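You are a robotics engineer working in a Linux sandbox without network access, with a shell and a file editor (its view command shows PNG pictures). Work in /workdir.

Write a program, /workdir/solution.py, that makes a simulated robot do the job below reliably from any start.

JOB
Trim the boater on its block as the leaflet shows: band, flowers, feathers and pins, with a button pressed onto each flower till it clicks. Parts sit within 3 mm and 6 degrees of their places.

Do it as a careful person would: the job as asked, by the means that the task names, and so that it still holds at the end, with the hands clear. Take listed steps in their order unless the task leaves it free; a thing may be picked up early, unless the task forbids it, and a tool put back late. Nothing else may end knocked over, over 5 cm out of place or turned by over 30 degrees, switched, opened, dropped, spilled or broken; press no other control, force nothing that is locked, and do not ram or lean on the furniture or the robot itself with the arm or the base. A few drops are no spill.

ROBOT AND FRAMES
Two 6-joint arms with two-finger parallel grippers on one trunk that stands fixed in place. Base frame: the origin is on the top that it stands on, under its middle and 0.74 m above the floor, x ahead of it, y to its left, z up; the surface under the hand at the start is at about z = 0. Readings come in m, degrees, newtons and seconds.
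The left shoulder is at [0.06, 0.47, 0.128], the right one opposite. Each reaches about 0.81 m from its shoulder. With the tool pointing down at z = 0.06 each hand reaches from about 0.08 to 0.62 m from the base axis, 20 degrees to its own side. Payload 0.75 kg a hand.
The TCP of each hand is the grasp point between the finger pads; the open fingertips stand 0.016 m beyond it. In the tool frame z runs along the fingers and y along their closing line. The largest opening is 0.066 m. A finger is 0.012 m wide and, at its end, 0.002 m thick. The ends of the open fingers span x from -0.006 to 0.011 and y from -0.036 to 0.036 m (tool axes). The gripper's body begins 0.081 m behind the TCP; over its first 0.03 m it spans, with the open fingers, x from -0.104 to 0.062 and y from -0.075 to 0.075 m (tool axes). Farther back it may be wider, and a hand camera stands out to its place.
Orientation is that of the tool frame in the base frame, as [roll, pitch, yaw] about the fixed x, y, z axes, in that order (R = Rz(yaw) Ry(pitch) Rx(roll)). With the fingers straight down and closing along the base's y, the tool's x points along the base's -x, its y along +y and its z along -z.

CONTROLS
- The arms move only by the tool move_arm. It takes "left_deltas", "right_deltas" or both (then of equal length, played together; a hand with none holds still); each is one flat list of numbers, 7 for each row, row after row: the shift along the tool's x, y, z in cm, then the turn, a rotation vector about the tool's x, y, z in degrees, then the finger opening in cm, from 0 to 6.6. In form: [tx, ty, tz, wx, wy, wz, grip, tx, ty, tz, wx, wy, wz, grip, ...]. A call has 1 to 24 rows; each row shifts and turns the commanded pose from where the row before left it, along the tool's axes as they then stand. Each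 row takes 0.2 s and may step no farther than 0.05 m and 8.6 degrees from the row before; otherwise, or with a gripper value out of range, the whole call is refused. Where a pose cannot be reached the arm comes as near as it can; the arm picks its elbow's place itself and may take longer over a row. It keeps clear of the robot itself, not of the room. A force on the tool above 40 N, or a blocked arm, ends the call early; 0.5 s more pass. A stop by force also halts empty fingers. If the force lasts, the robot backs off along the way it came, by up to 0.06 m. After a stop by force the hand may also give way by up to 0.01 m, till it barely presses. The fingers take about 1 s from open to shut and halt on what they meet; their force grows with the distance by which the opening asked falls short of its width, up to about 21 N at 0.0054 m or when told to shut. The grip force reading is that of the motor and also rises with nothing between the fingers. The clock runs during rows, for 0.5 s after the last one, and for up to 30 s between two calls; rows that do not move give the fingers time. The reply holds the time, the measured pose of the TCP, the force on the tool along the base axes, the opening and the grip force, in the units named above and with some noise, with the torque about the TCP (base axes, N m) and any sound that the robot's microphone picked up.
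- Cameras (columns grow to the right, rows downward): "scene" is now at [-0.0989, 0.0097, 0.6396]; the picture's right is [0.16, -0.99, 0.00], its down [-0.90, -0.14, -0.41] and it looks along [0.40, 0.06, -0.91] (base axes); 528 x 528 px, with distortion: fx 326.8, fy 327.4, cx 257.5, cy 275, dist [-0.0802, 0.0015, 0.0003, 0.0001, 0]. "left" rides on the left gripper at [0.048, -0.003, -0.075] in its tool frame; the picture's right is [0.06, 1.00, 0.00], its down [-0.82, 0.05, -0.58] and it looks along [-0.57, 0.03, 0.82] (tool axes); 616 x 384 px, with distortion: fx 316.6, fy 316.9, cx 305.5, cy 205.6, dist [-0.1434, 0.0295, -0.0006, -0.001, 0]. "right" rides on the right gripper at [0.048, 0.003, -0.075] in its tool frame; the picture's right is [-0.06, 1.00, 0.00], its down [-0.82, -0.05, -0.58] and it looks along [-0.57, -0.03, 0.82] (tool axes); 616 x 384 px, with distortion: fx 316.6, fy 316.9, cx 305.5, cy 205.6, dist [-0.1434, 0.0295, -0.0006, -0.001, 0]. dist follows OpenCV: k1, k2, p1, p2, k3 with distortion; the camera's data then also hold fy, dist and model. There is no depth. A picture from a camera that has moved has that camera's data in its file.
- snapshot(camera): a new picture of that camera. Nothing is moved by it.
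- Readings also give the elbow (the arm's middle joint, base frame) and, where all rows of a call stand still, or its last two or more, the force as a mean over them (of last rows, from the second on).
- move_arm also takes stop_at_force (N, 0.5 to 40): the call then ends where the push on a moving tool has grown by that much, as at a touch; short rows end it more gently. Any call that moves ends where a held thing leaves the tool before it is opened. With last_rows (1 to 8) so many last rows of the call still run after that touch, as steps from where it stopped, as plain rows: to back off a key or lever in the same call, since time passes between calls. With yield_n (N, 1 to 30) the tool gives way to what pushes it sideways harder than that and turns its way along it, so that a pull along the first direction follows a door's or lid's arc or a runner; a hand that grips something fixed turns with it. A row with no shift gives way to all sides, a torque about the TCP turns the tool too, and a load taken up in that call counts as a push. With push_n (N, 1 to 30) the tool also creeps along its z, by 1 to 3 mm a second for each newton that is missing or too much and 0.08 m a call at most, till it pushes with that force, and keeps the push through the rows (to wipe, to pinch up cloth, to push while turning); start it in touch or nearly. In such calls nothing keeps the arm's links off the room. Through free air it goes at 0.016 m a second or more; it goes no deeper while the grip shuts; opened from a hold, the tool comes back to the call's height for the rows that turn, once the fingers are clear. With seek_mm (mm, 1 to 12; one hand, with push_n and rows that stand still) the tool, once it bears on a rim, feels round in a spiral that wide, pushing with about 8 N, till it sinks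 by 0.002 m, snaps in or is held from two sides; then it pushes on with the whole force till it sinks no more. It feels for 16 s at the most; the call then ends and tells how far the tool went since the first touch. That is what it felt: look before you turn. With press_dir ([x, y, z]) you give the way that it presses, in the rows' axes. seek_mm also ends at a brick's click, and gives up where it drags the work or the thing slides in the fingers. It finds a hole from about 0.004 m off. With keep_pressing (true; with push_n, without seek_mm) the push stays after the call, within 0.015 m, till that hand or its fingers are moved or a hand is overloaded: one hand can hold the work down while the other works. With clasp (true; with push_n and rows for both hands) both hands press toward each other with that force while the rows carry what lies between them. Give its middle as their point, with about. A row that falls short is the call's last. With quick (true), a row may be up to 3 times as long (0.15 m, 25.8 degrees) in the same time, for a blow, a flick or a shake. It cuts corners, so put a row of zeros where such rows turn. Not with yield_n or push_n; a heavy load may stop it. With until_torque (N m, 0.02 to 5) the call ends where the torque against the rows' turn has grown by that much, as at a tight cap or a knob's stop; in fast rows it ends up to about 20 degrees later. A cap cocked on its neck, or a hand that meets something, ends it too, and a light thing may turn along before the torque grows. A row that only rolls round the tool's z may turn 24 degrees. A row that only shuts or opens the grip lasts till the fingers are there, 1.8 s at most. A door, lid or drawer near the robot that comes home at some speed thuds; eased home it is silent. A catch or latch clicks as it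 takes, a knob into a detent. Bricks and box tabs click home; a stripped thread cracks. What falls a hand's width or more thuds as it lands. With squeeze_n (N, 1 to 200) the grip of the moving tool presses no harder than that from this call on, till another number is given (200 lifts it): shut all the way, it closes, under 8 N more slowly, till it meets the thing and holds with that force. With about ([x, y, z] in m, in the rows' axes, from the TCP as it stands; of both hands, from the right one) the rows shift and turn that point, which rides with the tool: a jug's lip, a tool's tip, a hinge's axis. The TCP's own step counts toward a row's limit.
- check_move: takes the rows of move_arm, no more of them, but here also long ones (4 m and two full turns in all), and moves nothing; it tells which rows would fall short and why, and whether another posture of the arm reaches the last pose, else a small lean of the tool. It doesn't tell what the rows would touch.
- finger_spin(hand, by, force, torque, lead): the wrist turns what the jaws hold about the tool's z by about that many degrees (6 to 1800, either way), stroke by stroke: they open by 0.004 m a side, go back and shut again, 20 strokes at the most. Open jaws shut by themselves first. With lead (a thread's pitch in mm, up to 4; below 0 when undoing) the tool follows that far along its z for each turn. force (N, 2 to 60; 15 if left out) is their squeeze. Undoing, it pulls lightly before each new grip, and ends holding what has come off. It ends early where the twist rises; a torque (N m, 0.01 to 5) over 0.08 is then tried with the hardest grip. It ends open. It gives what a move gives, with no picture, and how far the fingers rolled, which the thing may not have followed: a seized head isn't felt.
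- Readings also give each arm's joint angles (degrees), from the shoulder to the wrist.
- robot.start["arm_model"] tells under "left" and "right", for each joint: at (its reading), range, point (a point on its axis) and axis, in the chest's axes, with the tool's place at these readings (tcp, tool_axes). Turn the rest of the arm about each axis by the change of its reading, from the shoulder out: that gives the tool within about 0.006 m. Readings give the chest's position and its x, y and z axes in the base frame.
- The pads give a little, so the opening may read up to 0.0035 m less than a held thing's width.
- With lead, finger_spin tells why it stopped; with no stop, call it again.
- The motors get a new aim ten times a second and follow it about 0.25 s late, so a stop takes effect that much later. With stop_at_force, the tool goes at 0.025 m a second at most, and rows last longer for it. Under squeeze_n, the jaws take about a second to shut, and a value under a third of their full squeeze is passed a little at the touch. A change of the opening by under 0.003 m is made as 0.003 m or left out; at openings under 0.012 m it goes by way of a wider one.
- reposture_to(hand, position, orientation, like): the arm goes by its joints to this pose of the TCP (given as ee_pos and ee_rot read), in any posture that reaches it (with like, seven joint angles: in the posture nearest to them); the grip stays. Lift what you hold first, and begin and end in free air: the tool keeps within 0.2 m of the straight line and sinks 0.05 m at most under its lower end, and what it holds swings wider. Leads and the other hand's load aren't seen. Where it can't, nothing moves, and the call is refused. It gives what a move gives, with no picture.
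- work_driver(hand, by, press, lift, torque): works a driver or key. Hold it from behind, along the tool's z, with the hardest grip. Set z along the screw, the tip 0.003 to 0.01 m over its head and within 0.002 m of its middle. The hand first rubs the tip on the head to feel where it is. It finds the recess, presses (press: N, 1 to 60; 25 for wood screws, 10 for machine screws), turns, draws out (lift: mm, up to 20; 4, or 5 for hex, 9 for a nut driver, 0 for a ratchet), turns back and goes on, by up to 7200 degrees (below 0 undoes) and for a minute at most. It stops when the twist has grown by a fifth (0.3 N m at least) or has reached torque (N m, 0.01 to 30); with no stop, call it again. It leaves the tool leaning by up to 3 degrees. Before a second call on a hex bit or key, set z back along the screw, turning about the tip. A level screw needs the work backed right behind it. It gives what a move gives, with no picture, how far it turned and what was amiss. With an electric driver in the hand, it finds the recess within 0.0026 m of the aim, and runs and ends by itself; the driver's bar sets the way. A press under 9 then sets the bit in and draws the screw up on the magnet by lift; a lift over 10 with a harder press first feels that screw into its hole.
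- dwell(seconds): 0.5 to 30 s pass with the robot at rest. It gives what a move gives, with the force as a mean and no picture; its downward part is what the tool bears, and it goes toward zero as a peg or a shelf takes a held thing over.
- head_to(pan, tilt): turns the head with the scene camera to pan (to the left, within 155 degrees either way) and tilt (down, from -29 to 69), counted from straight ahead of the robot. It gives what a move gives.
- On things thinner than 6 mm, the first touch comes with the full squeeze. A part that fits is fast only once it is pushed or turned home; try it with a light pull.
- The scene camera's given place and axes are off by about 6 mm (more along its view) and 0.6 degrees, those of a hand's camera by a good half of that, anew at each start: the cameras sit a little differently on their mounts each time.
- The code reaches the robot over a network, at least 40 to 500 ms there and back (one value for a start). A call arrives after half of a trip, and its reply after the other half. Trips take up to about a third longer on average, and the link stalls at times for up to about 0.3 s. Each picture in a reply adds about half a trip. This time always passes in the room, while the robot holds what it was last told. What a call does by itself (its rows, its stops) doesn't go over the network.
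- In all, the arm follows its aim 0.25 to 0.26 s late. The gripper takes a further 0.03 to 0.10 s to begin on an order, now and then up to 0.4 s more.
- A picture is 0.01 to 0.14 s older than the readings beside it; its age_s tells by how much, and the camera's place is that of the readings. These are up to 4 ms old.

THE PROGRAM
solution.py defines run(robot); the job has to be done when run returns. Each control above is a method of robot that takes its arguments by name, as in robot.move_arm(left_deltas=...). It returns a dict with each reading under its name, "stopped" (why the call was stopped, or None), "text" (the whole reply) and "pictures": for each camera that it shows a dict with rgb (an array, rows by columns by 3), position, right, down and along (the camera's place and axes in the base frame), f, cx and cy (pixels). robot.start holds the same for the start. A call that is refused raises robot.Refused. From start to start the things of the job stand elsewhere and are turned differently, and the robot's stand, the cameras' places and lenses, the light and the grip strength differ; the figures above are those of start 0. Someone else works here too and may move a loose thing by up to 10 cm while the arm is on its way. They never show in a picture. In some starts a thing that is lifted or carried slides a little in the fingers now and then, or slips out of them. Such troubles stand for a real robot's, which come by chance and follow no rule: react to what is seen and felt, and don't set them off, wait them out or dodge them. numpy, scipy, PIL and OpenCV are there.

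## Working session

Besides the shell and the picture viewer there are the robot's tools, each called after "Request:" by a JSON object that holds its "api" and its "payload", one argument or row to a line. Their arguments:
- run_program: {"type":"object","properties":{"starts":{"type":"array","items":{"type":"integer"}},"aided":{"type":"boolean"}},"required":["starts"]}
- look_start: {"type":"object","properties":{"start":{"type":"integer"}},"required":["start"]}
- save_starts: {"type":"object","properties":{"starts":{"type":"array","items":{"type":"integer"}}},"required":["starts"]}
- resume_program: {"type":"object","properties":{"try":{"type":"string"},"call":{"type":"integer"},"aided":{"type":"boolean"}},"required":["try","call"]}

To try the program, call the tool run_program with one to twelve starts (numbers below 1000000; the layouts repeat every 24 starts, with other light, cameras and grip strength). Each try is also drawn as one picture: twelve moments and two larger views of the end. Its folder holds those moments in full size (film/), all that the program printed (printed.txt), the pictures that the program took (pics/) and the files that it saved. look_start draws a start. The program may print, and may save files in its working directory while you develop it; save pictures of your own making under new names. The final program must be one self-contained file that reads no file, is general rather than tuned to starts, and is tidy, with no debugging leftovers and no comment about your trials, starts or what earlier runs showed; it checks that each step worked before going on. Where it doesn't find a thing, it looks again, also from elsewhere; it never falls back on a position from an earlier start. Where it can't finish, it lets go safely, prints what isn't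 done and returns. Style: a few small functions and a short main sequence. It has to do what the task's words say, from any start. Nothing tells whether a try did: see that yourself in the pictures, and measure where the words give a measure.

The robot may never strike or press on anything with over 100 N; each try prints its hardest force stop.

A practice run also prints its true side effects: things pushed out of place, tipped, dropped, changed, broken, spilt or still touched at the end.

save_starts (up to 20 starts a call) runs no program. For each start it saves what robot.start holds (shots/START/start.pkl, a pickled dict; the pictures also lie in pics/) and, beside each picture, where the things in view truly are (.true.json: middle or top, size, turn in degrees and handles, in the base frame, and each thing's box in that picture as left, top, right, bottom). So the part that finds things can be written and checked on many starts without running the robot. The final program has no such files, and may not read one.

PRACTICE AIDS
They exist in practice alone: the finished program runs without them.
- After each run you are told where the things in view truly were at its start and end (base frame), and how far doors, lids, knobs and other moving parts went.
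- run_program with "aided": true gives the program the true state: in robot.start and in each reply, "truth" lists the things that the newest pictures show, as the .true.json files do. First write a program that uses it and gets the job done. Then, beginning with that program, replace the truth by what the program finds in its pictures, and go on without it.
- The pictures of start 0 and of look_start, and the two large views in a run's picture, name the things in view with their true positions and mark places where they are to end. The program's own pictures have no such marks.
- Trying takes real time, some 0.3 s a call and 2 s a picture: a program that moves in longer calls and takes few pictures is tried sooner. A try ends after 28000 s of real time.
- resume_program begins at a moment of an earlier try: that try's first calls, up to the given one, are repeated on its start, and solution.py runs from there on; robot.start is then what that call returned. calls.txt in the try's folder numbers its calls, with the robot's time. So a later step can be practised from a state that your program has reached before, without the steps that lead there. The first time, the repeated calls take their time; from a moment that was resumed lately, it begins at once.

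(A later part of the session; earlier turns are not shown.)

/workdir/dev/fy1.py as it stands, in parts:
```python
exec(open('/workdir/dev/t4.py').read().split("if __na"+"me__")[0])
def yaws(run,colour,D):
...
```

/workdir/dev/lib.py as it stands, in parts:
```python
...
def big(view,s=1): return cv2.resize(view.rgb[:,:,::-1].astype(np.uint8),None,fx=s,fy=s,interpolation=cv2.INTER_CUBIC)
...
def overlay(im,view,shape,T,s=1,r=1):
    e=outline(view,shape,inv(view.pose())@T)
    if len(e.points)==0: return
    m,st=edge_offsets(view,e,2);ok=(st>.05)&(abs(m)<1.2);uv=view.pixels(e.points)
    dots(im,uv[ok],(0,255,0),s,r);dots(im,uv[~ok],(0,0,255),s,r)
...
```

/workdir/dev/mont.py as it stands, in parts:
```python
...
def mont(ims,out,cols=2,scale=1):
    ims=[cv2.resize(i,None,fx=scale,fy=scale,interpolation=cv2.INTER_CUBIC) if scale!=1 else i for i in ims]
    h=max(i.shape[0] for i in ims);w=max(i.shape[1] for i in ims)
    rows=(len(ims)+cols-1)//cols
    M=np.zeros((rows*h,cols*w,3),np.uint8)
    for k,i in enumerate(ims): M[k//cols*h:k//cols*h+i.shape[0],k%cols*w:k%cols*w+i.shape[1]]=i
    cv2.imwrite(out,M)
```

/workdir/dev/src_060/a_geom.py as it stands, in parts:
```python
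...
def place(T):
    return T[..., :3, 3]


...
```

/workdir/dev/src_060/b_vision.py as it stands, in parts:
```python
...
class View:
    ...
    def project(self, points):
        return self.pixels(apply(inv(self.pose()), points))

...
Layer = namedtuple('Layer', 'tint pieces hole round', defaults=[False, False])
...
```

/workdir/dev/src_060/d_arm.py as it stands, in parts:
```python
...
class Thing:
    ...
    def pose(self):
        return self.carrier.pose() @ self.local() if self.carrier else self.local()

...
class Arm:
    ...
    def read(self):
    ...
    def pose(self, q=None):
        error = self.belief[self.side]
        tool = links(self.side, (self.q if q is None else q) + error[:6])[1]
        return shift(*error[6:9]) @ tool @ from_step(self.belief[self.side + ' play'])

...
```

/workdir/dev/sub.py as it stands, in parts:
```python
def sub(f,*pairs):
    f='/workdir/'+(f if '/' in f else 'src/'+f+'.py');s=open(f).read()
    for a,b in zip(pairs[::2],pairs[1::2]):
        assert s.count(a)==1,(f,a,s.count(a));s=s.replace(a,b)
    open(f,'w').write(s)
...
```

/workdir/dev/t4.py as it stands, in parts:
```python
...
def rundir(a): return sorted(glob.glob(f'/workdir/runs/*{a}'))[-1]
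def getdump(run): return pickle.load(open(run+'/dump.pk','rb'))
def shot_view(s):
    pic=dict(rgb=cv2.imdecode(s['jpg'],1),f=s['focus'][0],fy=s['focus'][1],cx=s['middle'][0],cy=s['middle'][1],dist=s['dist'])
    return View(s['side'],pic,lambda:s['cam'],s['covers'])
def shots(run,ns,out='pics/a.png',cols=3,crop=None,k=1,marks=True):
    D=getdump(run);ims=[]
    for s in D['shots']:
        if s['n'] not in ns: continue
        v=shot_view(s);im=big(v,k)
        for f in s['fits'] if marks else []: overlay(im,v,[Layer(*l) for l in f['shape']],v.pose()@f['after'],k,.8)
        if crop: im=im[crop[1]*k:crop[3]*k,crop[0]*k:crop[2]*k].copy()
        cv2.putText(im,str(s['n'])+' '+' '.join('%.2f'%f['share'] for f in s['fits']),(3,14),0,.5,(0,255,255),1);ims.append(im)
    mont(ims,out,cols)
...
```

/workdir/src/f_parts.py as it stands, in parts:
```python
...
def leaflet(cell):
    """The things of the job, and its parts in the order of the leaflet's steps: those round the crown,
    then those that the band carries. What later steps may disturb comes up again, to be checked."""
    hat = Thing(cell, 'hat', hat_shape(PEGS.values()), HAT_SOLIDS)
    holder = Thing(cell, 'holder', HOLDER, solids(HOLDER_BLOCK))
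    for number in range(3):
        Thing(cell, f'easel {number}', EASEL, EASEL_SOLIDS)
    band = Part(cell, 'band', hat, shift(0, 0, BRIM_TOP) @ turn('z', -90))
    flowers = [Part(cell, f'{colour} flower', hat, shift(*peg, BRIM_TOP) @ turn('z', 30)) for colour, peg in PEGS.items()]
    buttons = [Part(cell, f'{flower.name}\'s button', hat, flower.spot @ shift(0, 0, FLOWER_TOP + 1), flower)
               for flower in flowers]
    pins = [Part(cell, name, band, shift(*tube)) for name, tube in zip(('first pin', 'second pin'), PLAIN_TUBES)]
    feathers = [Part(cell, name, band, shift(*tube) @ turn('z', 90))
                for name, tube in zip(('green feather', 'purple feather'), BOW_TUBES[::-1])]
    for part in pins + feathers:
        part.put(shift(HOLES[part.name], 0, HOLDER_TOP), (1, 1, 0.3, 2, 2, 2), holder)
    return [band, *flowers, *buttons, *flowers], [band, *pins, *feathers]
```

```bash
cd /workdir && python3 - <<'E'
exec(open('dev/sub.py').read())
sub('f_parts','''    """The things of the job, and its parts in the order of the leaflet's steps: those round the crown,
    then those that the band carries. What later steps may disturb comes up again, to be checked."""''','''    """The things of the job, and its parts in the order of the leaflet's steps: up to the buttons, and
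    from there on. What later steps may disturb comes up again in the second half, to be checked."""''',
'return [band, *flowers, *buttons, *flowers], [band, *pins, *feathers]','return [band, *flowers, *buttons], [*flowers, band, *pins, *feathers]')
E
tail -22 src/f_parts.py | head -5; tail -1 src/f_parts.py; dev/mk.sh && python3 -c "import solution"
```

```text
        grace = self.settings - 1 + sum(thing.carrier is self for thing in self.cell.things.values()) / 2
        return (norm(apply(off, points) - points, axis=1).max() < way + 0.1 * grace
                and turned < (angle or self.kind.leeway + 0.4 * grace))


    return [band, *flowers, *buttons], [*flowers, band, *pins, *feathers]
```

Request:
{"api": "run_program", "payload": {
  "starts": [537,538,539,540,541,542,543,544,545,546,547,548]
}}

```text
start 537: the program ran to its end; ended at 1590 s after 805 calls; force stops 0; side effects: none; picture: runs/064_start537/film.png
truly, at the start (base frame, m): navy hat band middle [0.197, 0.276, 0.013], turned 138.0 degrees; green feather middle [0.375, 0.366, 0.07], turned -69.0 degrees; pearl hat pin middle [0.41, 0.272, 0.038], turned -69.0 degrees; purple feather middle [0.393, 0.319, 0.07], turned -69.0 degrees; pearl hat pin middle [0.428, 0.226, 0.038], turned -69.0 degrees; red felt flower middle [0.214, -0.352, 0.006], turned 145.0 degrees; yellow felt flower middle [0.386, -0.289, 0.006], turned -163.0 degrees; pink felt flower middle [0.299, -0.239, 0.006], turned 135.0 degrees; blue felt flower middle [0.248, -0.15, 0.006], turned -70.0 degrees; gilt press button middle [0.421, -0.349, 0.007], turned 7.0 degrees; gilt press button middle [0.1, -0.175, 0.007], turned -59.0 degrees; gilt press button middle [0.129, -0.335, 0.007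], turned 10.0 degrees; gilt press button middle [0.285, -0.354, 0.007], turned 25.0 degrees; plain boater middle [0.342, -0.03, 0.055], turned -90.0 degrees; leaflet middle [0.584, -0.182, 0.133], turned -90.0 degrees; short brim piece middle [0.34, -0.44, 0.012], turned 90.0 degrees
truly, at the end (base frame, m): navy hat band middle [0.343, -0.034, 0.038], turned -88.0 degrees; green feather middle [0.326, -0.123, 0.093], turned 2.0 degrees; pearl hat pin middle [0.359, 0.066, 0.061], turned -90.0 degrees; purple feather middle [0.364, -0.122, 0.093], turned 2.0 degrees; pearl hat pin middle [0.321, 0.065, 0.061], turned -9.0 degrees; red felt flower middle [0.279, 0.056, 0.031], turned 91.0 degrees; yellow felt flower middle [0.245, 0.002, 0.031], turned -148.0 degrees; pink felt flower middle [0.247, -0.068, 0.031], turned -148.0 degrees; blue felt flower middle [0.284, -0.12, 0.031], turned -86.0 degrees; gilt press button middle [0.279, 0.057, 0.044], turned -145.0 degrees; gilt press button middle [0.247, -0.067, 0.044], turned -133.0 degrees; gilt press button middle [0.245, 0.001, 0.044], turned 146.0 degrees; gilt press button middle [0.284, -0.121, 0.044], turned 117.0 degrees; long brim piece middle [0.34, -0.52, 0.012], turned 0.0 degrees; short brim piece middle [0.34, -0.44, 0.012], turned 90.0 degrees; short brim piece middle [0.34, -0.6, 0.012], turned 90.0 degrees
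[71] the left arm was stopped: stopped in row 6 (left hand): the held thing left the tool; the commanded pose is now the measured one; trying again
[336] the red flower's button is not where it was; trying again
[805] The boater is trimmed.
[805] calls 805 pictures 182 time 1589.8 cpu 254 MB 843

start 538: the program ran to its end; ended at 1299 s after 707 calls; force stops 0; side effects: none; picture: runs/064_start538/film.png
truly, at the start (base frame, m): navy hat band middle [0.308, 0.282, 0.013], turned 93.0 degrees; green feather middle [0.432, 0.385, 0.07], turned -90.0 degrees; pearl hat pin middle [0.43, 0.285, 0.038], turned -90.0 degrees; purple feather middle [0.432, 0.335, 0.07], turned -90.0 degrees; pearl hat pin middle [0.43, 0.235, 0.038], turned -90.0 degrees; red felt flower middle [0.167, -0.116, 0.006], turned 0.0 degrees; yellow felt flower middle [0.199, -0.275, 0.006], turned -161.0 degrees; pink felt flower middle [0.431, -0.189, 0.006], turned 13.0 degrees; blue felt flower middle [0.404, -0.279, 0.006], turned -47.0 degrees; gilt press button middle [0.248, -0.213, 0.007], turned 77.0 degrees; gilt press button middle [0.41, -0.126, 0.007], turned -71.0 degrees; gilt press button middle [0.296, -0.25, 0.007], turned 126.0 degrees; gilt press button middle [0.066, -0.047, 0.007], turned -31.0 degrees; plain boater middle [0.342, 0.02, 0.055], turned -90.0 degrees; feather holder middle [0.43, 0.31, 0.014], turned -90.0 degrees; leaflet middle [0.597, -0.131, 0.133], turned -89.0 degrees
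truly, at the end (base frame, m): navy hat band middle [0.342, 0.015, 0.038], turned -91.0 degrees; green feather middle [0.321, -0.074, 0.093], turned -2.0 degrees; pearl hat pin middle [0.362, 0.114, 0.061], turned -106.0 degrees; purple feather middle [0.359, -0.074, 0.093], turned 1.0 degrees; pearl hat pin middle [0.323, 0.114, 0.061], turned -94.0 degrees; red felt flower middle [0.282, 0.109, 0.031], turned 29.0 degrees; yellow felt flower middle [0.246, 0.055, 0.031], turned -91.0 degrees; pink felt flower middle [0.245, -0.014, 0.031], turned 89.0 degrees; blue felt flower middle [0.28, -0.068, 0.031], turned 30.0 degrees; gilt press button middle [0.28, -0.068, 0.044], turned 138.0 degrees; gilt press button middle [0.246, 0.055, 0.044], turned 4.0 degrees; gilt press button middle [0.246, -0.014, 0.044], turned 67.0 degrees; gilt press button middle [0.282, 0.109, 0.044], turned -3.0 degrees; long brim piece middle [0.34, -0.47, 0.012], turned 0.0 degrees; short brim piece middle [0.34, -0.55, 0.012], turned 90.0 degrees; short brim piece middle [0.34, -0.39, 0.012], turned 90.0 degrees
[707] The boater is trimmed.
[707] calls 707 pictures 158 time 1298.7 cpu 229 MB 256

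start 539: the program ran to its end; ended at 1644 s after 726 calls; force stops 0; side effects: none; picture: runs/064_start539/film.png
truly, at the start (base frame, m): navy hat band middle [0.102, 0.274, 0.013], turned -138.0 degrees; green feather middle [0.377, 0.338, 0.07], turned -89.0 degrees; pearl hat pin middle [0.377, 0.238, 0.038], turned -89.0 degrees; purple feather middle [0.378, 0.288, 0.07], turned -89.0 degrees; pearl hat pin middle [0.377, 0.188, 0.038], turned -89.0 degrees; red felt flower middle [0.145, -0.322, 0.006], turned 37.0 degrees; yellow felt flower middle [0.195, -0.182, 0.006], turned -157.0 degrees; pink felt flower middle [0.327, -0.263, 0.006], turned -76.0 degrees; blue felt flower middle [0.344, -0.346, 0.006], turned 23.0 degrees; gilt press button middle [0.318, -0.169, 0.007], turned 140.0 degrees; gilt press button middle [0.413, -0.305, 0.007], turned -137.0 degrees; gilt press button middle [0.408, -0.252, 0.007], turned 12.0 degrees; gilt press button middle [0.406, -0.421, 0.007], turned -116.0 degrees; plain boater middle [0.292, -0.03, 0.055], turned -90.0 degrees; leaflet middle [0.548, -0.206, 0.133], turned -91.0 degrees; feather holder middle [0.376, 0.263, 0.014], turned -89.0 degrees
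truly, at the end (base frame, m): navy hat band middle [0.293, -0.036, 0.038], turned -89.0 degrees; green feather middle [0.275, -0.125, 0.093], turned 0.0 degrees; pearl hat pin middle [0.311, 0.063, 0.061], turned -101.0 degrees; purple feather middle [0.312, -0.125, 0.093], turned 1.0 degrees; pearl hat pin middle [0.273, 0.063, 0.061], turned -105.0 degrees; red felt flower middle [0.23, 0.057, 0.031], turned 90.0 degrees; yellow felt flower middle [0.196, 0.002, 0.031], turned -148.0 degrees; pink felt flower middle [0.197, -0.066, 0.031], turned 30.0 degrees; blue felt flower middle [0.232, -0.12, 0.031], turned 91.0 degrees; gilt press button middle [0.232, -0.12, 0.044], turned 155.0 degrees; gilt press button middle [0.197, -0.066, 0.044], turned -90.0 degrees; gilt press button middle [0.231, 0.057, 0.044], turned 43.0 degrees; gilt press button middle [0.196, 0.003, 0.044], turned -13.0 degrees; long brim piece middle [0.29, -0.52, 0.012], turned 0.0 degrees; short brim piece middle [0.29, -0.44, 0.012], turned 90.0 degrees; short brim piece middle [0.29, -0.6, 0.012], turned 90.0 degrees
[51] the band is not where it was; trying again
[726] The boater is trimmed.
[726] calls 726 pictures 163 time 1644.0 cpu 237 MB 870

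start 540: the program ran to its end; ended at 1849 s after 910 calls; force stops 0; side effects: none; picture: runs/064_start540/film.png
truly, at the start (base frame, m): navy hat band middle [0.197, 0.283, 0.013], turned -104.0 degrees; green feather middle [0.413, 0.322, 0.07], turned -90.0 degrees; pearl hat pin middle [0.412, 0.222, 0.038], turned -90.0 degrees; purple feather middle [0.413, 0.272, 0.07], turned -90.0 degrees; pearl hat pin middle [0.412, 0.172, 0.038], turned -90.0 degrees; red felt flower middle [0.412, -0.287, 0.006], turned -137.0 degrees; yellow felt flower middle [0.244, -0.305, 0.006], turned 81.0 degrees; pink felt flower middle [0.147, -0.174, 0.006], turned -128.0 degrees; blue felt flower middle [0.155, -0.04, 0.006], turned -116.0 degrees; gilt press button middle [0.18, -0.109, 0.007], turned 19.0 degrees; gilt press button middle [0.536, -0.446, 0.007], turned -4.0 degrees; gilt press button middle [0.187, -0.426, 0.007], turned -79.0 degrees; gilt press button middle [0.342, -0.207, 0.007], turned 164.0 degrees; plain boater middle [0.342, -0.03, 0.055], turned -90.0 degrees; feather holder middle [0.412, 0.247, 0.014], turned -90.0 degrees; leaflet middle [0.576, 0.26, 0.133], turned 90.0 degrees
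truly, at the end (base frame, m): navy hat band middle [0.343, -0.036, 0.038], turned -89.0 degrees; green feather middle [0.325, -0.125, 0.093], turned 3.0 degrees; pearl hat pin middle [0.362, 0.064, 0.061], turned -105.0 degrees; purple feather middle [0.363, -0.124, 0.093], turned 3.0 degrees; pearl hat pin middle [0.324, 0.063, 0.061], turned -104.0 degrees; red felt flower middle [0.281, 0.058, 0.031], turned -32.0 degrees; yellow felt flower middle [0.246, 0.002, 0.031], turned 90.0 degrees; pink felt flower middle [0.247, -0.066, 0.031], turned -89.0 degrees; blue felt flower middle [0.282, -0.12, 0.031], turned 151.0 degrees; gilt press button middle [0.246, 0.003, 0.044], turned 43.0 degrees; gilt press button middle [0.247, -0.066, 0.044], turned -2.0 degrees; gilt press button middle [0.283, -0.12, 0.044], turned 52.0 degrees; gilt press button middle [0.281, 0.057, 0.044], turned 129.0 degrees; long brim piece middle [0.34, -0.52, 0.012], turned 0.0 degrees; short brim piece middle [0.34, -0.44, 0.012], turned 90.0 degrees; short brim piece middle [0.34, -0.6, 0.012], turned 90.0 degrees
[910] Not done: red flower, yellow flower, pink flower, blue flower, band, first pin, second pin, green feather, purple feather
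[910] calls 910 pictures 226 time 1848.4 cpu 346 MB 838

start 541: the program ran to its end; ended at 1466 s after 757 calls; force stops 0; side effects: none; picture: runs/064_start541/film.png
truly, at the start (base frame, m): navy hat band middle [0.127, 0.245, 0.013], turned -68.0 degrees; green feather middle [0.356, 0.308, 0.07], turned -86.0 degrees; pearl hat pin middle [0.362, 0.208, 0.038], turned -86.0 degrees; purple feather middle [0.36, 0.258, 0.07], turned -86.0 degrees; pearl hat pin middle [0.366, 0.158, 0.038], turned -86.0 degrees; red felt flower middle [0.124, -0.158, 0.006], turned -173.0 degrees; yellow felt flower middle [0.234, -0.344, 0.006], turned -90.0 degrees; pink felt flower middle [0.188, -0.242, 0.006], turned 76.0 degrees; blue felt flower middle [0.052, -0.208, 0.006], turned 177.0 degrees; gilt press button middle [0.448, -0.001, 0.007], turned 110.0 degrees; gilt press button middle [0.392, -0.255, 0.007], turned -157.0 degrees; gilt press button middle [0.143, -0.36, 0.007], turned -22.0 degrees; gilt press button middle [0.296, -0.373, 0.007], turned -1.0 degrees; plain boater middle [0.292, -0.03, 0.055], turned -90.0 degrees; leaflet middle [0.553, -0.252, 0.133], turned -89.0 degrees; feather holder middle [0.36, 0.233, 0.014], turned -86.0 degrees
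truly, at the end (base frame, m): navy hat band middle [0.293, -0.034, 0.038], turned -89.0 degrees; green feather middle [0.275, -0.123, 0.093], turned 1.0 degrees; pearl hat pin middle [0.311, 0.065, 0.061], turned -108.0 degrees; purple feather middle [0.313, -0.122, 0.093], turned 1.0 degrees; pearl hat pin middle [0.273, 0.064, 0.061], turned -77.0 degrees; red felt flower middle [0.231, 0.057, 0.031], turned 90.0 degrees; yellow felt flower middle [0.196, 0.002, 0.031], turned -90.0 degrees; pink felt flower middle [0.197, -0.067, 0.031], turned 150.0 degrees; blue felt flower middle [0.234, -0.12, 0.031], turned 150.0 degrees; gilt press button middle [0.233, -0.12, 0.044], turned 111.0 degrees; gilt press button middle [0.197, -0.066, 0.044], turned -31.0 degrees; gilt press button middle [0.23, 0.057, 0.044], turned 114.0 degrees; gilt press button middle [0.196, 0.002, 0.044], turned 104.0 degrees; long brim piece middle [0.29, -0.52, 0.012], turned 0.0 degrees; short brim piece middle [0.29, -0.44, 0.012], turned 90.0 degrees; short brim piece middle [0.29, -0.6, 0.012], turned 90.0 degrees
[757] The boater is trimmed.
[757] calls 757 pictures 174 time 1465.8 cpu 247 MB 908

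start 542: the program ran to its end; ended at 1757 s after 965 calls; force stops 0; side effects: none; picture: runs/064_start542/film.png
truly, at the start (base frame, m): navy hat band middle [0.206, 0.282, 0.013], turned -21.0 degrees; green feather middle [0.38, 0.431, 0.07], turned -72.0 degrees; pearl hat pin middle [0.409, 0.335, 0.038], turned -72.0 degrees; purple feather middle [0.395, 0.383, 0.07], turned -72.0 degrees; pearl hat pin middle [0.425, 0.288, 0.038], turned -72.0 degrees; red felt flower middle [0.156, -0.123, 0.006], turned 66.0 degrees; yellow felt flower middle [0.196, -0.299, 0.006], turned 30.0 degrees; pink felt flower middle [0.309, -0.203, 0.006], turned 117.0 degrees; blue felt flower middle [0.307, -0.313, 0.006], turned 110.0 degrees; gilt press button middle [0.393, -0.152, 0.007], turned 35.0 degrees; gilt press button middle [0.384, -0.25, 0.007], turned 62.0 degrees; gilt press button middle [0.226, -0.196, 0.007], turned -20.0 degrees; gilt press button middle [0.401, -0.205, 0.007], turned -169.0 degrees; plain boater middle [0.342, 0.02, 0.055], turned -90.0 degrees; leaflet middle [0.59, -0.183, 0.133], turned -91.0 degrees; feather holder middle [0.402, 0.359, 0.014], turned -72.0 degrees
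truly, at the end (base frame, m): navy hat band middle [0.342, 0.016, 0.038], turned -89.0 degrees; green feather middle [0.326, -0.074, 0.093], turned 2.0 degrees; pearl hat pin middle [0.359, 0.115, 0.061], turned -106.0 degrees; purple feather middle [0.363, -0.072, 0.093], turned 1.0 degrees; pearl hat pin middle [0.321, 0.114, 0.061], turned -112.0 degrees; red felt flower middle [0.278, 0.105, 0.031], turned 91.0 degrees; yellow felt flower middle [0.245, 0.049, 0.031], turned 91.0 degrees; pink felt flower middle [0.248, -0.019, 0.031], turned -147.0 degrees; blue felt flower middle [0.285, -0.071, 0.031], turned -146.0 degrees; gilt press button middle [0.248, -0.019, 0.044], turned -22.0 degrees; gilt press button middle [0.279, 0.106, 0.045], turned 151.0 degrees; gilt press button middle [0.245, 0.05, 0.044], turned 85.0 degrees; gilt press button middle [0.285, -0.071, 0.044], turned -91.0 degrees; long brim piece middle [0.34, -0.47, 0.012], turned 0.0 degrees; short brim piece middle [0.34, -0.55, 0.012], turned 90.0 degrees; short brim piece middle [0.34, -0.39, 0.012], turned 90.0 degrees
[965] Not done: red flower, yellow flower, pink flower, blue flower, band, first pin, second pin, green feather, purple feather
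[965] calls 965 pictures 237 time 1756.7 cpu 350 MB 903

start 543: the program ran to its end; ended at 1468 s after 742 calls; force stops 0; side effects: none; picture: runs/064_start543/film.png
truly, at the start (base frame, m): navy hat band middle [0.138, 0.273, 0.013], turned -167.0 degrees; green feather middle [0.424, 0.365, 0.07], turned -89.0 degrees; pearl hat pin middle [0.424, 0.265, 0.038], turned -89.0 degrees; purple feather middle [0.425, 0.315, 0.07], turned -89.0 degrees; pearl hat pin middle [0.425, 0.215, 0.038], turned -89.0 degrees; red felt flower middle [0.346, -0.28, 0.006], turned -20.0 degrees; yellow felt flower middle [0.386, -0.155, 0.006], turned -178.0 degrees; pink felt flower middle [0.189, 0.12, 0.006], turned 53.0 degrees; blue felt flower middle [0.09, -0.089, 0.006], turned 14.0 degrees; gilt press button middle [0.327, -0.188, 0.007], turned -102.0 degrees; gilt press button middle [0.181, -0.073, 0.007], turned -16.0 degrees; gilt press button middle [0.278, -0.284, 0.007], turned 3.0 degrees; gilt press button middle [0.421, -0.27, 0.007], turned 8.0 degrees; plain boater middle [0.342, 0.02, 0.055], turned -90.0 degrees; feather holder middle [0.424, 0.29, 0.014], turned -89.0 degrees; leaflet middle [0.593, -0.191, 0.133], turned -92.0 degrees
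truly, at the end (base frame, m): navy hat band middle [0.342, 0.016, 0.038], turned -90.0 degrees; green feather middle [0.323, -0.072, 0.093], turned 1.0 degrees; pearl hat pin middle [0.361, 0.115, 0.061], turned -108.0 degrees; purple feather middle [0.36, -0.072, 0.093], turned 2.0 degrees; pearl hat pin middle [0.324, 0.115, 0.061], turned -108.0 degrees; red felt flower middle [0.281, 0.108, 0.031], turned 90.0 degrees; yellow felt flower middle [0.246, 0.053, 0.031], turned -90.0 degrees; pink felt flower middle [0.246, -0.015, 0.031], turned -31.0 degrees; blue felt flower middle [0.281, -0.07, 0.031], turned -150.0 degrees; gilt press button middle [0.246, 0.054, 0.044], turned 4.0 degrees; gilt press button middle [0.281, 0.108, 0.044], turned 0.0 degrees; gilt press button middle [0.281, -0.069, 0.044], turned 29.0 degrees; gilt press button middle [0.246, -0.015, 0.044], turned 128.0 degrees; long brim piece middle [0.34, -0.47, 0.012], turned 0.0 degrees; short brim piece middle [0.34, -0.55, 0.012], turned 90.0 degrees; short brim piece middle [0.34, -0.39, 0.012], turned 90.0 degrees
[425] the blue flower's button is not where it was; trying again
[742] The boater is trimmed.
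[742] calls 742 pictures 167 time 1467.8 cpu 243 MB 695

start 544: the program ran to its end; ended at 1659 s after 758 calls; force stops 0; side effects: none; picture: runs/064_start544/film.png
truly, at the start (base frame, m): navy hat band middle [0.191, 0.291, 0.013], turned 30.0 degrees; green feather middle [0.421, 0.385, 0.07], turned -90.0 degrees; pearl hat pin middle [0.42, 0.285, 0.038], turned -90.0 degrees; purple feather middle [0.421, 0.335, 0.07], turned -90.0 degrees; pearl hat pin middle [0.42, 0.235, 0.038], turned -90.0 degrees; red felt flower middle [0.192, -0.011, 0.006], turned -152.0 degrees; yellow felt flower middle [0.094, -0.294, 0.006], turned 39.0 degrees; pink felt flower middle [0.182, -0.224, 0.006], turned 63.0 degrees; blue felt flower middle [0.422, -0.291, 0.006], turned -64.0 degrees; gilt press button middle [0.432, 0.145, 0.007], turned 86.0 degrees; gilt press button middle [0.407, -0.211, 0.007], turned 167.0 degrees; gilt press button middle [0.332, -0.134, 0.007], turned 40.0 degrees; gilt press button middle [0.239, -0.167, 0.007], turned -165.0 degrees; plain boater middle [0.342, 0.02, 0.055], turned -90.0 degrees; feather holder middle [0.42, 0.31, 0.014], turned -90.0 degrees; leaflet middle [0.588, -0.153, 0.133], turned -90.0 degrees
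truly, at the end (base frame, m): navy hat band middle [0.342, 0.016, 0.038], turned -89.0 degrees; green feather middle [0.324, -0.073, 0.093], turned 2.0 degrees; pearl hat pin middle [0.36, 0.115, 0.061], turned -105.0 degrees; purple feather middle [0.362, -0.072, 0.093], turned 3.0 degrees; pearl hat pin middle [0.321, 0.115, 0.061], turned -91.0 degrees; red felt flower middle [0.281, 0.108, 0.031], turned -28.0 degrees; yellow felt flower middle [0.246, 0.052, 0.031], turned 90.0 degrees; pink felt flower middle [0.247, -0.016, 0.031], turned 151.0 degrees; blue felt flower middle [0.282, -0.07, 0.031], turned 150.0 degrees; gilt press button middle [0.247, -0.016, 0.044], turned 25.0 degrees; gilt press button middle [0.283, -0.07, 0.044], turned -118.0 degrees; gilt press button middle [0.246, 0.052, 0.044], turned -34.0 degrees; gilt press button middle [0.281, 0.107, 0.044], turned -124.0 degrees; long brim piece middle [0.34, -0.47, 0.012], turned 0.0 degrees; short brim piece middle [0.34, -0.55, 0.012], turned 90.0 degrees; short brim piece middle [0.34, -0.39, 0.012], turned 90.0 degrees
[157] the right arm was stopped: stopped in row 3 (right hand): the held thing left the tool; the commanded pose is now the measured one; trying again
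[758] The boater is trimmed.
[758] calls 758 pictures 167 time 1658.4 cpu 269 MB 967

start 545: the program ran to its end; ended at 1376 s after 741 calls; force stops 0; side effects: none; picture: runs/064_start545/film.png
truly, at the start (base frame, m): navy hat band middle [0.173, 0.271, 0.013], turned -8.0 degrees; green feather middle [0.416, 0.368, 0.07], turned -84.0 degrees; pearl hat pin middle [0.426, 0.269, 0.038], turned -84.0 degrees; purple feather middle [0.421, 0.319, 0.07], turned -84.0 degrees; pearl hat pin middle [0.431, 0.219, 0.038], turned -84.0 degrees; red felt flower middle [0.444, -0.107, 0.006], turned -85.0 degrees; yellow felt flower middle [0.376, -0.308, 0.006], turned -78.0 degrees; pink felt flower middle [0.355, -0.222, 0.006], turned -28.0 degrees; blue felt flower middle [0.191, -0.043, 0.006], turned 157.0 degrees; gilt press button middle [0.458, -0.34, 0.007], turned 95.0 degrees; gilt press button middle [0.266, -0.313, 0.007], turned -59.0 degrees; gilt press button middle [0.288, -0.229, 0.007], turned -166.0 degrees; gilt press button middle [0.215, -0.1, 0.007], turned 175.0 degrees; plain boater middle [0.342, 0.02, 0.055], turned -90.0 degrees; feather holder middle [0.423, 0.294, 0.014], turned -84.0 degrees; leaflet middle [0.576, 0.31, 0.133], turned 90.0 degrees
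truly, at the end (base frame, m): navy hat band middle [0.342, 0.017, 0.038], turned -90.0 degrees; green feather middle [0.323, -0.072, 0.093], turned 2.0 degrees; pearl hat pin middle [0.359, 0.116, 0.061], turned -77.0 degrees; purple feather middle [0.361, -0.072, 0.093], turned 0.0 degrees; pearl hat pin middle [0.322, 0.116, 0.061], turned -39.0 degrees; red felt flower middle [0.281, 0.108, 0.031], turned -90.0 degrees; yellow felt flower middle [0.247, 0.054, 0.031], turned 31.0 degrees; pink felt flower middle [0.247, -0.015, 0.031], turned -89.0 degrees; blue felt flower middle [0.282, -0.069, 0.031], turned 149.0 degrees; gilt press button middle [0.246, 0.054, 0.044], turned 110.0 degrees; gilt press button middle [0.246, -0.015, 0.044], turned 58.0 degrees; gilt press button middle [0.282, -0.069, 0.044], turned -106.0 degrees; gilt press button middle [0.281, 0.109, 0.044], turned 175.0 degrees; long brim piece middle [0.34, -0.47, 0.012], turned 0.0 degrees; short brim piece middle [0.34, -0.55, 0.012], turned 90.0 degrees; short brim piece middle [0.34, -0.39, 0.012], turned 90.0 degrees
[741] The boater is trimmed.
[741] calls 741 pictures 160 time 1375.6 cpu 230 MB 729

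start 546: the program ran to its end; ended at 2379 s after 1063 calls; force stops 1, the hardest at 40 N; side effects: none; picture: runs/064_start546/film.png
truly, at the start (base frame, m): navy hat band middle [0.247, 0.316, 0.013], turned 76.0 degrees; green feather middle [0.432, 0.385, 0.07], turned -90.0 degrees; pearl hat pin middle [0.43, 0.285, 0.038], turned -90.0 degrees; purple feather middle [0.432, 0.335, 0.07], turned -90.0 degrees; pearl hat pin middle [0.43, 0.235, 0.038], turned -90.0 degrees; red felt flower middle [0.256, -0.173, 0.006], turned -156.0 degrees; yellow felt flower middle [0.343, -0.306, 0.006], turned -102.0 degrees; pink felt flower middle [0.125, 0.005, 0.006], turned -105.0 degrees; blue felt flower middle [0.24, -0.268, 0.006], turned -50.0 degrees; gilt press button middle [0.339, -0.237, 0.007], turned -164.0 degrees; gilt press button middle [0.435, -0.15, 0.007], turned -95.0 degrees; gilt press button middle [0.403, -0.307, 0.007], turned -8.0 degrees; gilt press button middle [0.066, -0.133, 0.007], turned 92.0 degrees; plain boater middle [0.342, 0.02, 0.055], turned -90.0 degrees; leaflet middle [0.594, -0.143, 0.133], turned -89.0 degrees; feather holder middle [0.43, 0.31, 0.014], turned -90.0 degrees
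truly, at the end (base frame, m): navy hat band middle [0.343, 0.014, 0.038], turned -89.0 degrees; green feather middle [0.325, -0.075, 0.093], turned 0.0 degrees; pearl hat pin middle [0.36, 0.112, 0.061], turned -123.0 degrees; purple feather middle [0.363, -0.074, 0.093], turned 1.0 degrees; pearl hat pin middle [0.322, 0.112, 0.061], turned -113.0 degrees; red felt flower middle [0.28, 0.107, 0.031], turned -88.0 degrees; yellow felt flower middle [0.246, 0.05, 0.031], turned -30.0 degrees; pink felt flower middle [0.248, -0.017, 0.031], turned -148.0 degrees; blue felt flower middle [0.284, -0.07, 0.031], turned -28.0 degrees; gilt press button middle [0.285, -0.07, 0.043], turned -83.0 degrees; gilt press button middle [0.248, -0.016, 0.043], turned -51.0 degrees; gilt press button middle [0.28, 0.106, 0.044], turned 52.0 degrees; gilt press button middle [0.246, 0.051, 0.044], turned 8.0 degrees; long brim piece middle [0.34, -0.47, 0.012], turned 0.0 degrees; short brim piece middle [0.34, -0.55, 0.012], turned 90.0 degrees; short brim piece middle [0.34, -0.39, 0.012], turned 90.0 degrees
[64] the left arm was stopped: stopped in row 4 (left hand): the force on the tool passed its limit at 40 N (the readings are from after the stop); the commanded pose is now the measured one; trying again
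[1063] The boater is trimmed.
[1063] calls 1063 pictures 248 time 2378.9 cpu 366 MB 921

start 547: the program ran to its end; ended at 1531 s after 765 calls; force stops 0; side effects: none; picture: runs/064_start547/film.png
truly, at the start (base frame, m): navy hat band middle [0.275, 0.395, 0.013], turned -70.0 degrees; green feather middle [0.433, 0.386, 0.07], turned -90.0 degrees; pearl hat pin middle [0.431, 0.286, 0.038], turned -90.0 degrees; purple feather middle [0.433, 0.336, 0.07], turned -90.0 degrees; pearl hat pin middle [0.431, 0.236, 0.038], turned -90.0 degrees; red felt flower middle [0.045, -0.115, 0.006], turned 106.0 degrees; yellow felt flower middle [0.429, -0.132, 0.006], turned -88.0 degrees; pink felt flower middle [0.102, -0.251, 0.006], turned 29.0 degrees; blue felt flower middle [0.282, -0.175, 0.006], turned -7.0 degrees; gilt press button middle [0.193, 0.015, 0.007], turned -53.0 degrees; gilt press button middle [0.39, -0.234, 0.007], turned -68.0 degrees; gilt press button middle [0.336, -0.29, 0.007], turned -115.0 degrees; gilt press button middle [0.433, -0.284, 0.007], turned 1.0 degrees; plain boater middle [0.342, 0.02, 0.055], turned -90.0 degrees; feather holder middle [0.431, 0.311, 0.014], turned -90.0 degrees; leaflet middle [0.589, -0.16, 0.133], turned -90.0 degrees
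truly, at the end (base frame, m): navy hat band middle [0.343, 0.016, 0.038], turned -90.0 degrees; green feather middle [0.323, -0.073, 0.093], turned 1.0 degrees; pearl hat pin middle [0.361, 0.115, 0.061], turned -92.0 degrees; purple feather middle [0.361, -0.072, 0.093], turned 2.0 degrees; pearl hat pin middle [0.323, 0.115, 0.061], turned -28.0 degrees; red felt flower middle [0.281, 0.109, 0.031], turned -92.0 degrees; yellow felt flower middle [0.246, 0.054, 0.031], turned -30.0 degrees; pink felt flower middle [0.246, -0.015, 0.031], turned 92.0 degrees; blue felt flower middle [0.281, -0.069, 0.031], turned 91.0 degrees; gilt press button middle [0.281, 0.108, 0.044], turned -84.0 degrees; gilt press button middle [0.246, -0.014, 0.044], turned 53.0 degrees; gilt press button middle [0.281, -0.069, 0.044], turned -41.0 degrees; gilt press button middle [0.246, 0.054, 0.045], turned 105.0 degrees; long brim piece middle [0.34, -0.47, 0.012], turned 0.0 degrees; short brim piece middle [0.34, -0.55, 0.012], turned 90.0 degrees; short brim piece middle [0.34, -0.39, 0.012], turned 90.0 degrees
[110] the right arm finds no free way; trying again
[112] the right arm finds no free way; trying again
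[257] the right arm was stopped: stopped in row 9 (right hand): the held thing left the tool; the commanded pose is now the measured one; trying again
[274] the blue flower is not where it was; trying again
[765] The boater is trimmed.
[765] calls 765 pictures 174 time 1530.9 cpu 287 MB 813

start 548: the program ran to its end; ended at 1523 s after 681 calls; force stops 0; side effects: none; picture: runs/064_start548/film.png
truly, at the start (base frame, m): navy hat band middle [0.241, 0.274, 0.013], turned -12.0 degrees; green feather middle [0.424, 0.376, 0.07], turned -89.0 degrees; pearl hat pin middle [0.425, 0.276, 0.038], turned -89.0 degrees; purple feather middle [0.425, 0.326, 0.07], turned -89.0 degrees; pearl hat pin middle [0.426, 0.226, 0.038], turned -89.0 degrees; red felt flower middle [0.143, -0.329, 0.006], turned -114.0 degrees; yellow felt flower middle [0.157, -0.194, 0.006], turned 146.0 degrees; pink felt flower middle [0.151, 0.098, 0.006], turned -102.0 degrees; blue felt flower middle [0.323, -0.197, 0.006], turned -173.0 degrees; gilt press button middle [0.191, -0.066, 0.007], turned -37.0 degrees; gilt press button middle [0.151, -0.103, 0.007], turned -23.0 degrees; gilt press button middle [0.352, -0.127, 0.007], turned 0.0 degrees; gilt press button middle [0.336, -0.254, 0.007], turned -59.0 degrees; plain boater middle [0.342, 0.02, 0.055], turned -90.0 degrees; feather holder middle [0.424, 0.301, 0.014], turned -89.0 degrees; leaflet middle [0.59, -0.18, 0.133], turned -88.0 degrees
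truly, at the end (base frame, m): navy hat band middle [0.341, 0.015, 0.038], turned -89.0 degrees; green feather middle [0.324, -0.074, 0.093], turned 1.0 degrees; pearl hat pin middle [0.358, 0.115, 0.061], turned -104.0 degrees; purple feather middle [0.362, -0.073, 0.093], turned 4.0 degrees; pearl hat pin middle [0.32, 0.114, 0.061], turned -105.0 degrees; red felt flower middle [0.281, 0.107, 0.031], turned -89.0 degrees; yellow felt flower middle [0.246, 0.053, 0.031], turned -149.0 degrees; pink felt flower middle [0.246, -0.016, 0.031], turned -149.0 degrees; blue felt flower middle [0.282, -0.07, 0.031], turned -30.0 degrees; gilt press button middle [0.247, -0.016, 0.044], turned -6.0 degrees; gilt press button middle [0.28, 0.107, 0.044], turned -9.0 degrees; gilt press button middle [0.282, -0.07, 0.044], turned 0.0 degrees; gilt press button middle [0.246, 0.053, 0.044], turned -105.0 degrees; long brim piece middle [0.34, -0.47, 0.012], turned 0.0 degrees; short brim piece middle [0.34, -0.55, 0.012], turned 90.0 degrees; short brim piece middle [0.34, -0.39, 0.012], turned 90.0 degrees
[681] The boater is trimmed.
[681] calls 681 pictures 154 time 1522.7 cpu 210 MB 526
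```

```bash
cd /workdir; for r in 540 542 546; do echo == $r; grep -E "inspected .*False|straightened|PRINT|pressed" -B1 runs/064_start$r/log.txt | grep -E "straightened|PRINT|rest.*off" | sed -E 's/ 0\.[0-4][0-9]\(0\.0\)/ ./g; s/ +/ /g; s/rest .* ([a-z]+ (flower|feather|pin)|band) /rest \1 /' | grep -v "off \[ *-\?[0-9]\{2,3\}\." | cut -c1-130 | tail -32; done
```

```text
== 540
[500] rest yellow flower [241.2 7.5 24.2] yaw 31.2 tilt 4.4 off [-0.4 -0.1 0. -3. -3.4 0.7]
[518] straightened yellow flower True
[716] rest purple feather [ 358.1 -119.7 50.8] yaw -1.8 tilt 5.5 off [ 0.2 -0.1 0.3 -5.2 -1.7 -2.3]
[729] straightened purple feather True
[737] rest red flower [276.3 61.5 26. ] yaw 30.6 tilt 8.7 off [ 0. 0.1 1.2 -8.2 -3.3 -0.1]
[754] straightened red flower True
[756] rest yellow flower [241.3 7.2 25.2] yaw 28.3 tilt 3.9 off [-0.1 0. 0.6 -2.7 -2.9 -2.3]
[773] straightened yellow flower True
[793] rest red flower [276.1 61.6 25.6] yaw 29.8 tilt 8.1 off [ 0.2 -0. 1. -6.2 -5.3 -0.9]
[811] straightened red flower True
[833] rest red flower [276.3 62.3 25.3] yaw 28.8 tilt 5.7 off [ 0.1 0.1 0.5 -4.1 -4.2 -1.8]
[851] straightened red flower True
[873] rest red flower [276.9 62. 25.3] yaw 27.7 tilt 6.0 off [ 0.2 0.1 0.6 -4.4 -4.2 -2.5]
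[891] straightened red flower True
[910] PRINT Not done: red flower, yellow flower, pink flower, blue flower, band, first pin, second pin, green feather, purple feat
[910] PRINT calls 910 pictures 226 time 1848.4 cpu 346 MB 838
== 542
[335] rest yellow flower [249.6 56.8 25.1] yaw 29.0 tilt 4.9 off [-0.1 -0.1 0.4 -3.3 -3.8 -0.7]
[353] straightened yellow flower True
[523] rest yellow flower [250.3 55.8 25.5] yaw 28.7 tilt 4.1 off [-0.2 -0.1 0.3 -1.8 -3.9 -1.6]
[541] straightened yellow flower True
[743] rest red flower [285.4 109.5 25.6] yaw 29.2 tilt 6.3 off [-0.2 -0.1 0.6 -6.2 -1.8 -1.1]
[761] straightened red flower True
[763] rest yellow flower [250.1 54.4 25.2] yaw 27.4 tilt 6.0 off [-0.2 -0.1 0.2 -2.7 -5.5 -3.2]
[781] straightened yellow flower True
[815] rest green feather [328.4 -72.2 50.7] yaw 5.4 tilt 0.4 off [ 0.3 0.1 -0.1 0.4 0.1 4.9]
[828] straightened green feather True
[836] rest red flower [284.4 108.7 25.5] yaw 28.8 tilt 5.7 off [-0.1 -0.1 0.5 -4.4 -3.7 -2.2]
[854] straightened red flower False
[872] straightened red flower True
[880] rest band [347.5 20.4 24.5] yaw -90.0 tilt 0.0 off [ 1.1 0.9 -0.3 0.1 -0.1 -1.6]
[900] straightened band True
[913] rest red flower [282.1 107.9 26.7] yaw 28.9 tilt 8.5 off [ 0. -0.1 1.6 -8. -3.1 -3.4]
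[930] straightened red flower True
[932] rest yellow flower [249. 52.2 24.7] yaw 26.5 tilt 4.3 off [-0.1 0.2 -0.4 -1.4 -4.1 -5.8]
[949] straightened yellow flower True
[965] PRINT Not done: red flower, yellow flower, pink flower, blue flower, band, first pin, second pin, green feather, purple feat
[965] PRINT calls 965 pictures 237 time 1756.7 cpu 350 MB 903
== 546
[64] PRINT the left arm was stopped: stopped in row 4 (left hand): the force on the tool passed its limit at 40 N (the readings ar
[552] rest yellow flower [246.8 55.5 24.4] yaw 31.1 tilt 3.7 off [-0.4 0.1 0. -2.2 -3.2 -1.5]
[570] straightened yellow flower True
[724] rest green feather [330.1 -68.5 50.5] yaw 7.5 tilt 0.4 off [0.7 0.4 0.1 0.5 0.1 4.3]
[737] straightened green feather True
[804] rest red flower [279.4 111.1 25.3] yaw 28.9 tilt 2.8 off [-0. 0.2 0.7 -2.8 -0.8 -3.8]
[823] straightened red flower True
[825] rest yellow flower [247. 55.6 24.8] yaw 33.1 tilt 5.7 off [-0.1 0. -0.1 -3.2 -5. 0.7]
[842] straightened yellow flower True
[855] rest green feather [326.8 -68.2 50. ] yaw -21.9 tilt 0.2 off [ -0.5 0.2 0.1 0. -0.4 -23.2]
[868] straightened green feather True
[872] rest purple feather [365.4 -67.5 50.9] yaw -49.6 tilt 0.5 off [ 0.2 0.2 0.1 0.8 -0.1 -50.9]
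[911] rest purple feather [365.2 -67.3 51.3] yaw -4.1 tilt 4.6 off [ 0.5 0.5 0.5 -4. 1.2 -5.1]
[924] straightened purple feather True
[928] rest purple feather [364.8 -67.6 51.4] yaw 2.8 tilt 4.4 off [ 0.2 0.3 0.4 -3.5 1.5 1.8]
[941] straightened purple feather True
[951] rest yellow flower [247.6 58.6 25. ] yaw 31.9 tilt 5.3 off [-0.3 -0.2 0.2 -3.5 -4.2 0.8]
[970] straightened yellow flower True
[985] rest green feather [327.7 -69.3 50.6] yaw -13.8 tilt 0.5 off [ 0.3 0.2 0.2 0.6 -0.4 -14.6]
[998] straightened green feather True
[1008] rest yellow flower [247.9 57.2 24.7] yaw 29.1 tilt 5.5 off [-0.4 -0.2 -0. -2.1 -5.4 -1.9]
[1026] straightened yellow flower True
[1063] PRINT The boater is trimmed.
[1063] PRINT calls 1063 pictures 248 time 2378.9 cpu 366 MB 921
```

```bash
cd /workdir && export OMP_NUM_THREADS=1 && python3 - <<'E'
import sys
sys.argv=['x']
exec(open('/workdir/dev/t4.py').read().split("if __na"+"me__")[0])
ims=[]
for r,ns in (('064_start540',(500,737,793)),('064_start542',(335,743,763))):
    D=getdump(rundir(r))
    for s in D['shots']:
        if s['n'] in ns:
            v=shot_view(s);f=s['fits'][-1];im=big(v,3)
            overlay(im,v,[Layer(*l) for l in f['shape']],v.pose()@f['after'],3,1.2)
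            c=(v.project([place(v.pose()@f['after'])])[0]*3).astype(int)
            im=np.pad(im,((300,300),(300,300),(0,0)))[c[1]+100:c[1]+500,c[0]+100:c[0]+500].copy()
            cv2.putText(im,'%d %.2f'%(s['n'],f['share']),(3,14),0,.5,(0,255,255),1);ims.append(im)
mont(ims,'pics/a.png',3)
E
cat src/b_vision.py | sed -n 95,219p
```

```text
def outside(hull, points):
    """How far points lie outside a silhouette, in focal lengths."""
    _, flat, normals, _ = hull
    return (points[:, :2] / points[:, 2:] @ normals.T - (flat[:-1] * normals).sum(1)).max(1)


def outline(view, shape, T):
    """Points along the edges of a shape that has the pose T in the camera's frame, as far as
    neither the shape itself nor the view's covers hide them."""
    pixel = 1 / view.focus[0]
    front, found = [h for h in map(silhouette, view.covers) if h], []
    for number, layer in enumerate(shape):
        hulls = [h for h in (silhouette(apply(T, p)) for p in layer.pieces) if h]
        for hull in hulls if layer.tint is not HIDES else ():
            corners, _, normals, lengths = hull
            arc = np.r_[0, np.cumsum(lengths)]
            count = int(np.clip(arc[-1] / (4 * pixel), 10, 3000))
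            along = np.interp((np.arange(count) + 0.5) / count * arc[-1], arc, np.arange(len(arc)))
            k = along.astype(int)
            points = corners[k] + (along - k)[:, None] * (corners[k + 1] - corners[k])
            shown = np.flatnonzero((abs(view.pixels(points) - view.size / 2) < view.size / 2 - 4).all(1))
            shown = shown[::1 + len(shown) // 150]
            points, k, seen = points[shown], k[shown], np.full(len(shown), True)
            for other in front:
                seen &= outside(other, points) > 2.5 * pixel
            for other in hulls:
                if other is not hull:
                    seen &= outside(other, points) * (-1 if layer.hole else 1) > 0.5 * pixel
            found.append((points[seen], normals[k][seen], np.broadcast_to(layer.tint, (seen.sum(), 2, 3)),
                          np.full(seen.sum(), number)))
        front += [] if layer.hole else hulls
    return Outline(*map(np.concatenate, zip(*found))) if found else Outline([], [], [], [])


def contrast(inside, beyond, tints):
    """Strength of the edges between these colours, relative to their brightness."""
    step = inside - beyond
    signed = (step[..., None, :] * tints).sum(-1).max(-1)
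    strength = np.where(tints.any((-2, -1)), signed, norm(step, axis=-1) / np.sqrt(3))
    return strength / (20 + (inside + beyond).mean(-1) / 2)


def edge_offsets(view, edges, reach):
    """Distance along each normal to the best edge within reach pixels, and its strength."""
    steps = np.arange(-reach - 1.5, reach + 1.6, 0.5)
    across = view.pixels(edges.points)[:, None] + steps[:, None] * edges.normals[:, None]
    sideways = edges.normals[:, None, ::-1] * [1, -1]
    profile = sum(view.colours(across + k * sideways) for k in (-1, 0, 1)) / 3
    mean = profile.mean(1, keepdims=True)
    half = (profile[:, :-4] - profile[:, 4:]) / 2
    strength, steps = contrast(mean + half, mean - half, edges.tints[:, None]), steps[2:-2]
    before, here, after = strength[:, :-2], strength[:, 1:-1], strength[:, 2:]
    peaks = np.where((here >= before) & (here > after), here, 0)
    best = np.arange(len(peaks)), np.argmax(peaks * np.exp(-(steps[1:-1] / reach) ** 2), 1)
    curve = np.minimum(before - 2 * here + after, -1e-9)[best]
    return steps[1:-1][best[1]] + np.clip(0.25 * (before - after)[best] / curve, -0.5, 0.5), peaks[best]


def edge_scores(view, at, out, tints):
    """How much, up to 1, these pixels look like edges that run square to `out`."""
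    along = out[:, ::-1] * [1, -1]
    score = contrast(view.colours(at - out), view.colours(at + out), tints)
    score -= contrast(view.colours(at - along), view.colours(at + along), np.array([ANY]))
    return np.clip(score / 0.25, -0.2, 1)


def best_shift(view, edges, spread):
    """The shift in the picture, of that covariance, that puts an outline on the most edges; and its score."""
    reach = np.clip(3 * np.sqrt(np.diag(spread)), 2, 60)
    grid = np.stack(np.meshgrid(*(np.arange(-r, r + 1, 1.5) for r in reach)), -1).reshape(-1, 2)
    points, normals, tints, _ = (field[::1 + len(field) // 90] for field in edges)
    score = edge_scores(view, view.pixels(points) + grid[:, None], 1.5 * normals, tints).mean(1)
    score -= 0.006 * (grid @ inv(spread + np.eye(2)) * grid).sum(1)
    return grid[score.argmax()], score.max()


def pixel_slopes(view, points, T):
    """Derivatives of the points' pixels by a step of the pose T that carries them."""
    steps = [T @ from_step(1e-2 * unit) @ inv(T) for unit in np.eye(6)]
    return np.stack([view.pixels(apply(S, points)) - view.pixels(points) for S in steps], -1) / 1e-2


def fit(belief, view, shape, pose, least=0.5, hidden=None):
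    """Lay a shape, believed at pose(), on the picture and return the share of its outline that
    was found. The belief is updated only if that share is at least `least`."""
    def relative():
        return inv(view.pose()) @ pose()

    prior, share = belief.mean.copy(), 0.0
    for stage, reach in enumerate((None, 10, 10, 7, 5, 3.5, 2.5, 2)):
        T, J = belief.slope(relative) if stage in (0, 3) else (relative(), J)
        edges = outline(view, shape, T)
        if hidden and len(edges.points):
            seen = ~hidden(edges.points)
            edges = Outline(*(field[seen] for field in edges))
        if len(edges.points) < 8:
            share = 0.0
            break
        slopes, spread = pixel_slopes(view, edges.points, T), J @ belief.cov @ J.T
        slopes[np.array([layer.round for layer in shape])[edges.layers], :, 5] = 0
        if reach is None:
            A = slopes.mean(0)
            W, miss = np.eye(2), best_shift(view, edges, A @ spread @ A.T)[0]
        else:
            A = (edges.normals[:, :, None] * slopes).sum(1)
            reach = min(reach, 2 + 3 * np.sqrt((A @ spread * A).sum(1).max()))
            miss, strength = edge_offsets(view, edges, np.ceil(2 * reach) / 2)
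            weight = np.clip(strength / 0.1 - 0.3, 0, 1) / (1 + (2 * miss / reach) ** 2) ** 2
            share = np.mean((strength > 0.05) & (abs(miss) < 1.2))
            W = np.diag(weight * min(1, 40 / len(miss)) / 0.4 ** 2)
            for number in set(edges.layers):    # blur makes a whole layer look a little fat or thin
                w = W @ (edges.layers == number)
                W = W - np.outer(w, w) / (w[edges.layers == number].sum() + 1 / 0.3 ** 2)
        gain = belief.cov @ J.T @ inv(np.eye(6) + A.T @ W @ A @ spread) @ A.T @ W
        belief.mean = prior + gain @ (miss + A @ J @ (belief.mean - prior))
    if share < least or not share:
        belief.mean = prior
    else:
        cov = belief.cov - gain @ A @ J @ belief.cov
        belief.cov = (cov + cov.T) / 2
    return share
```

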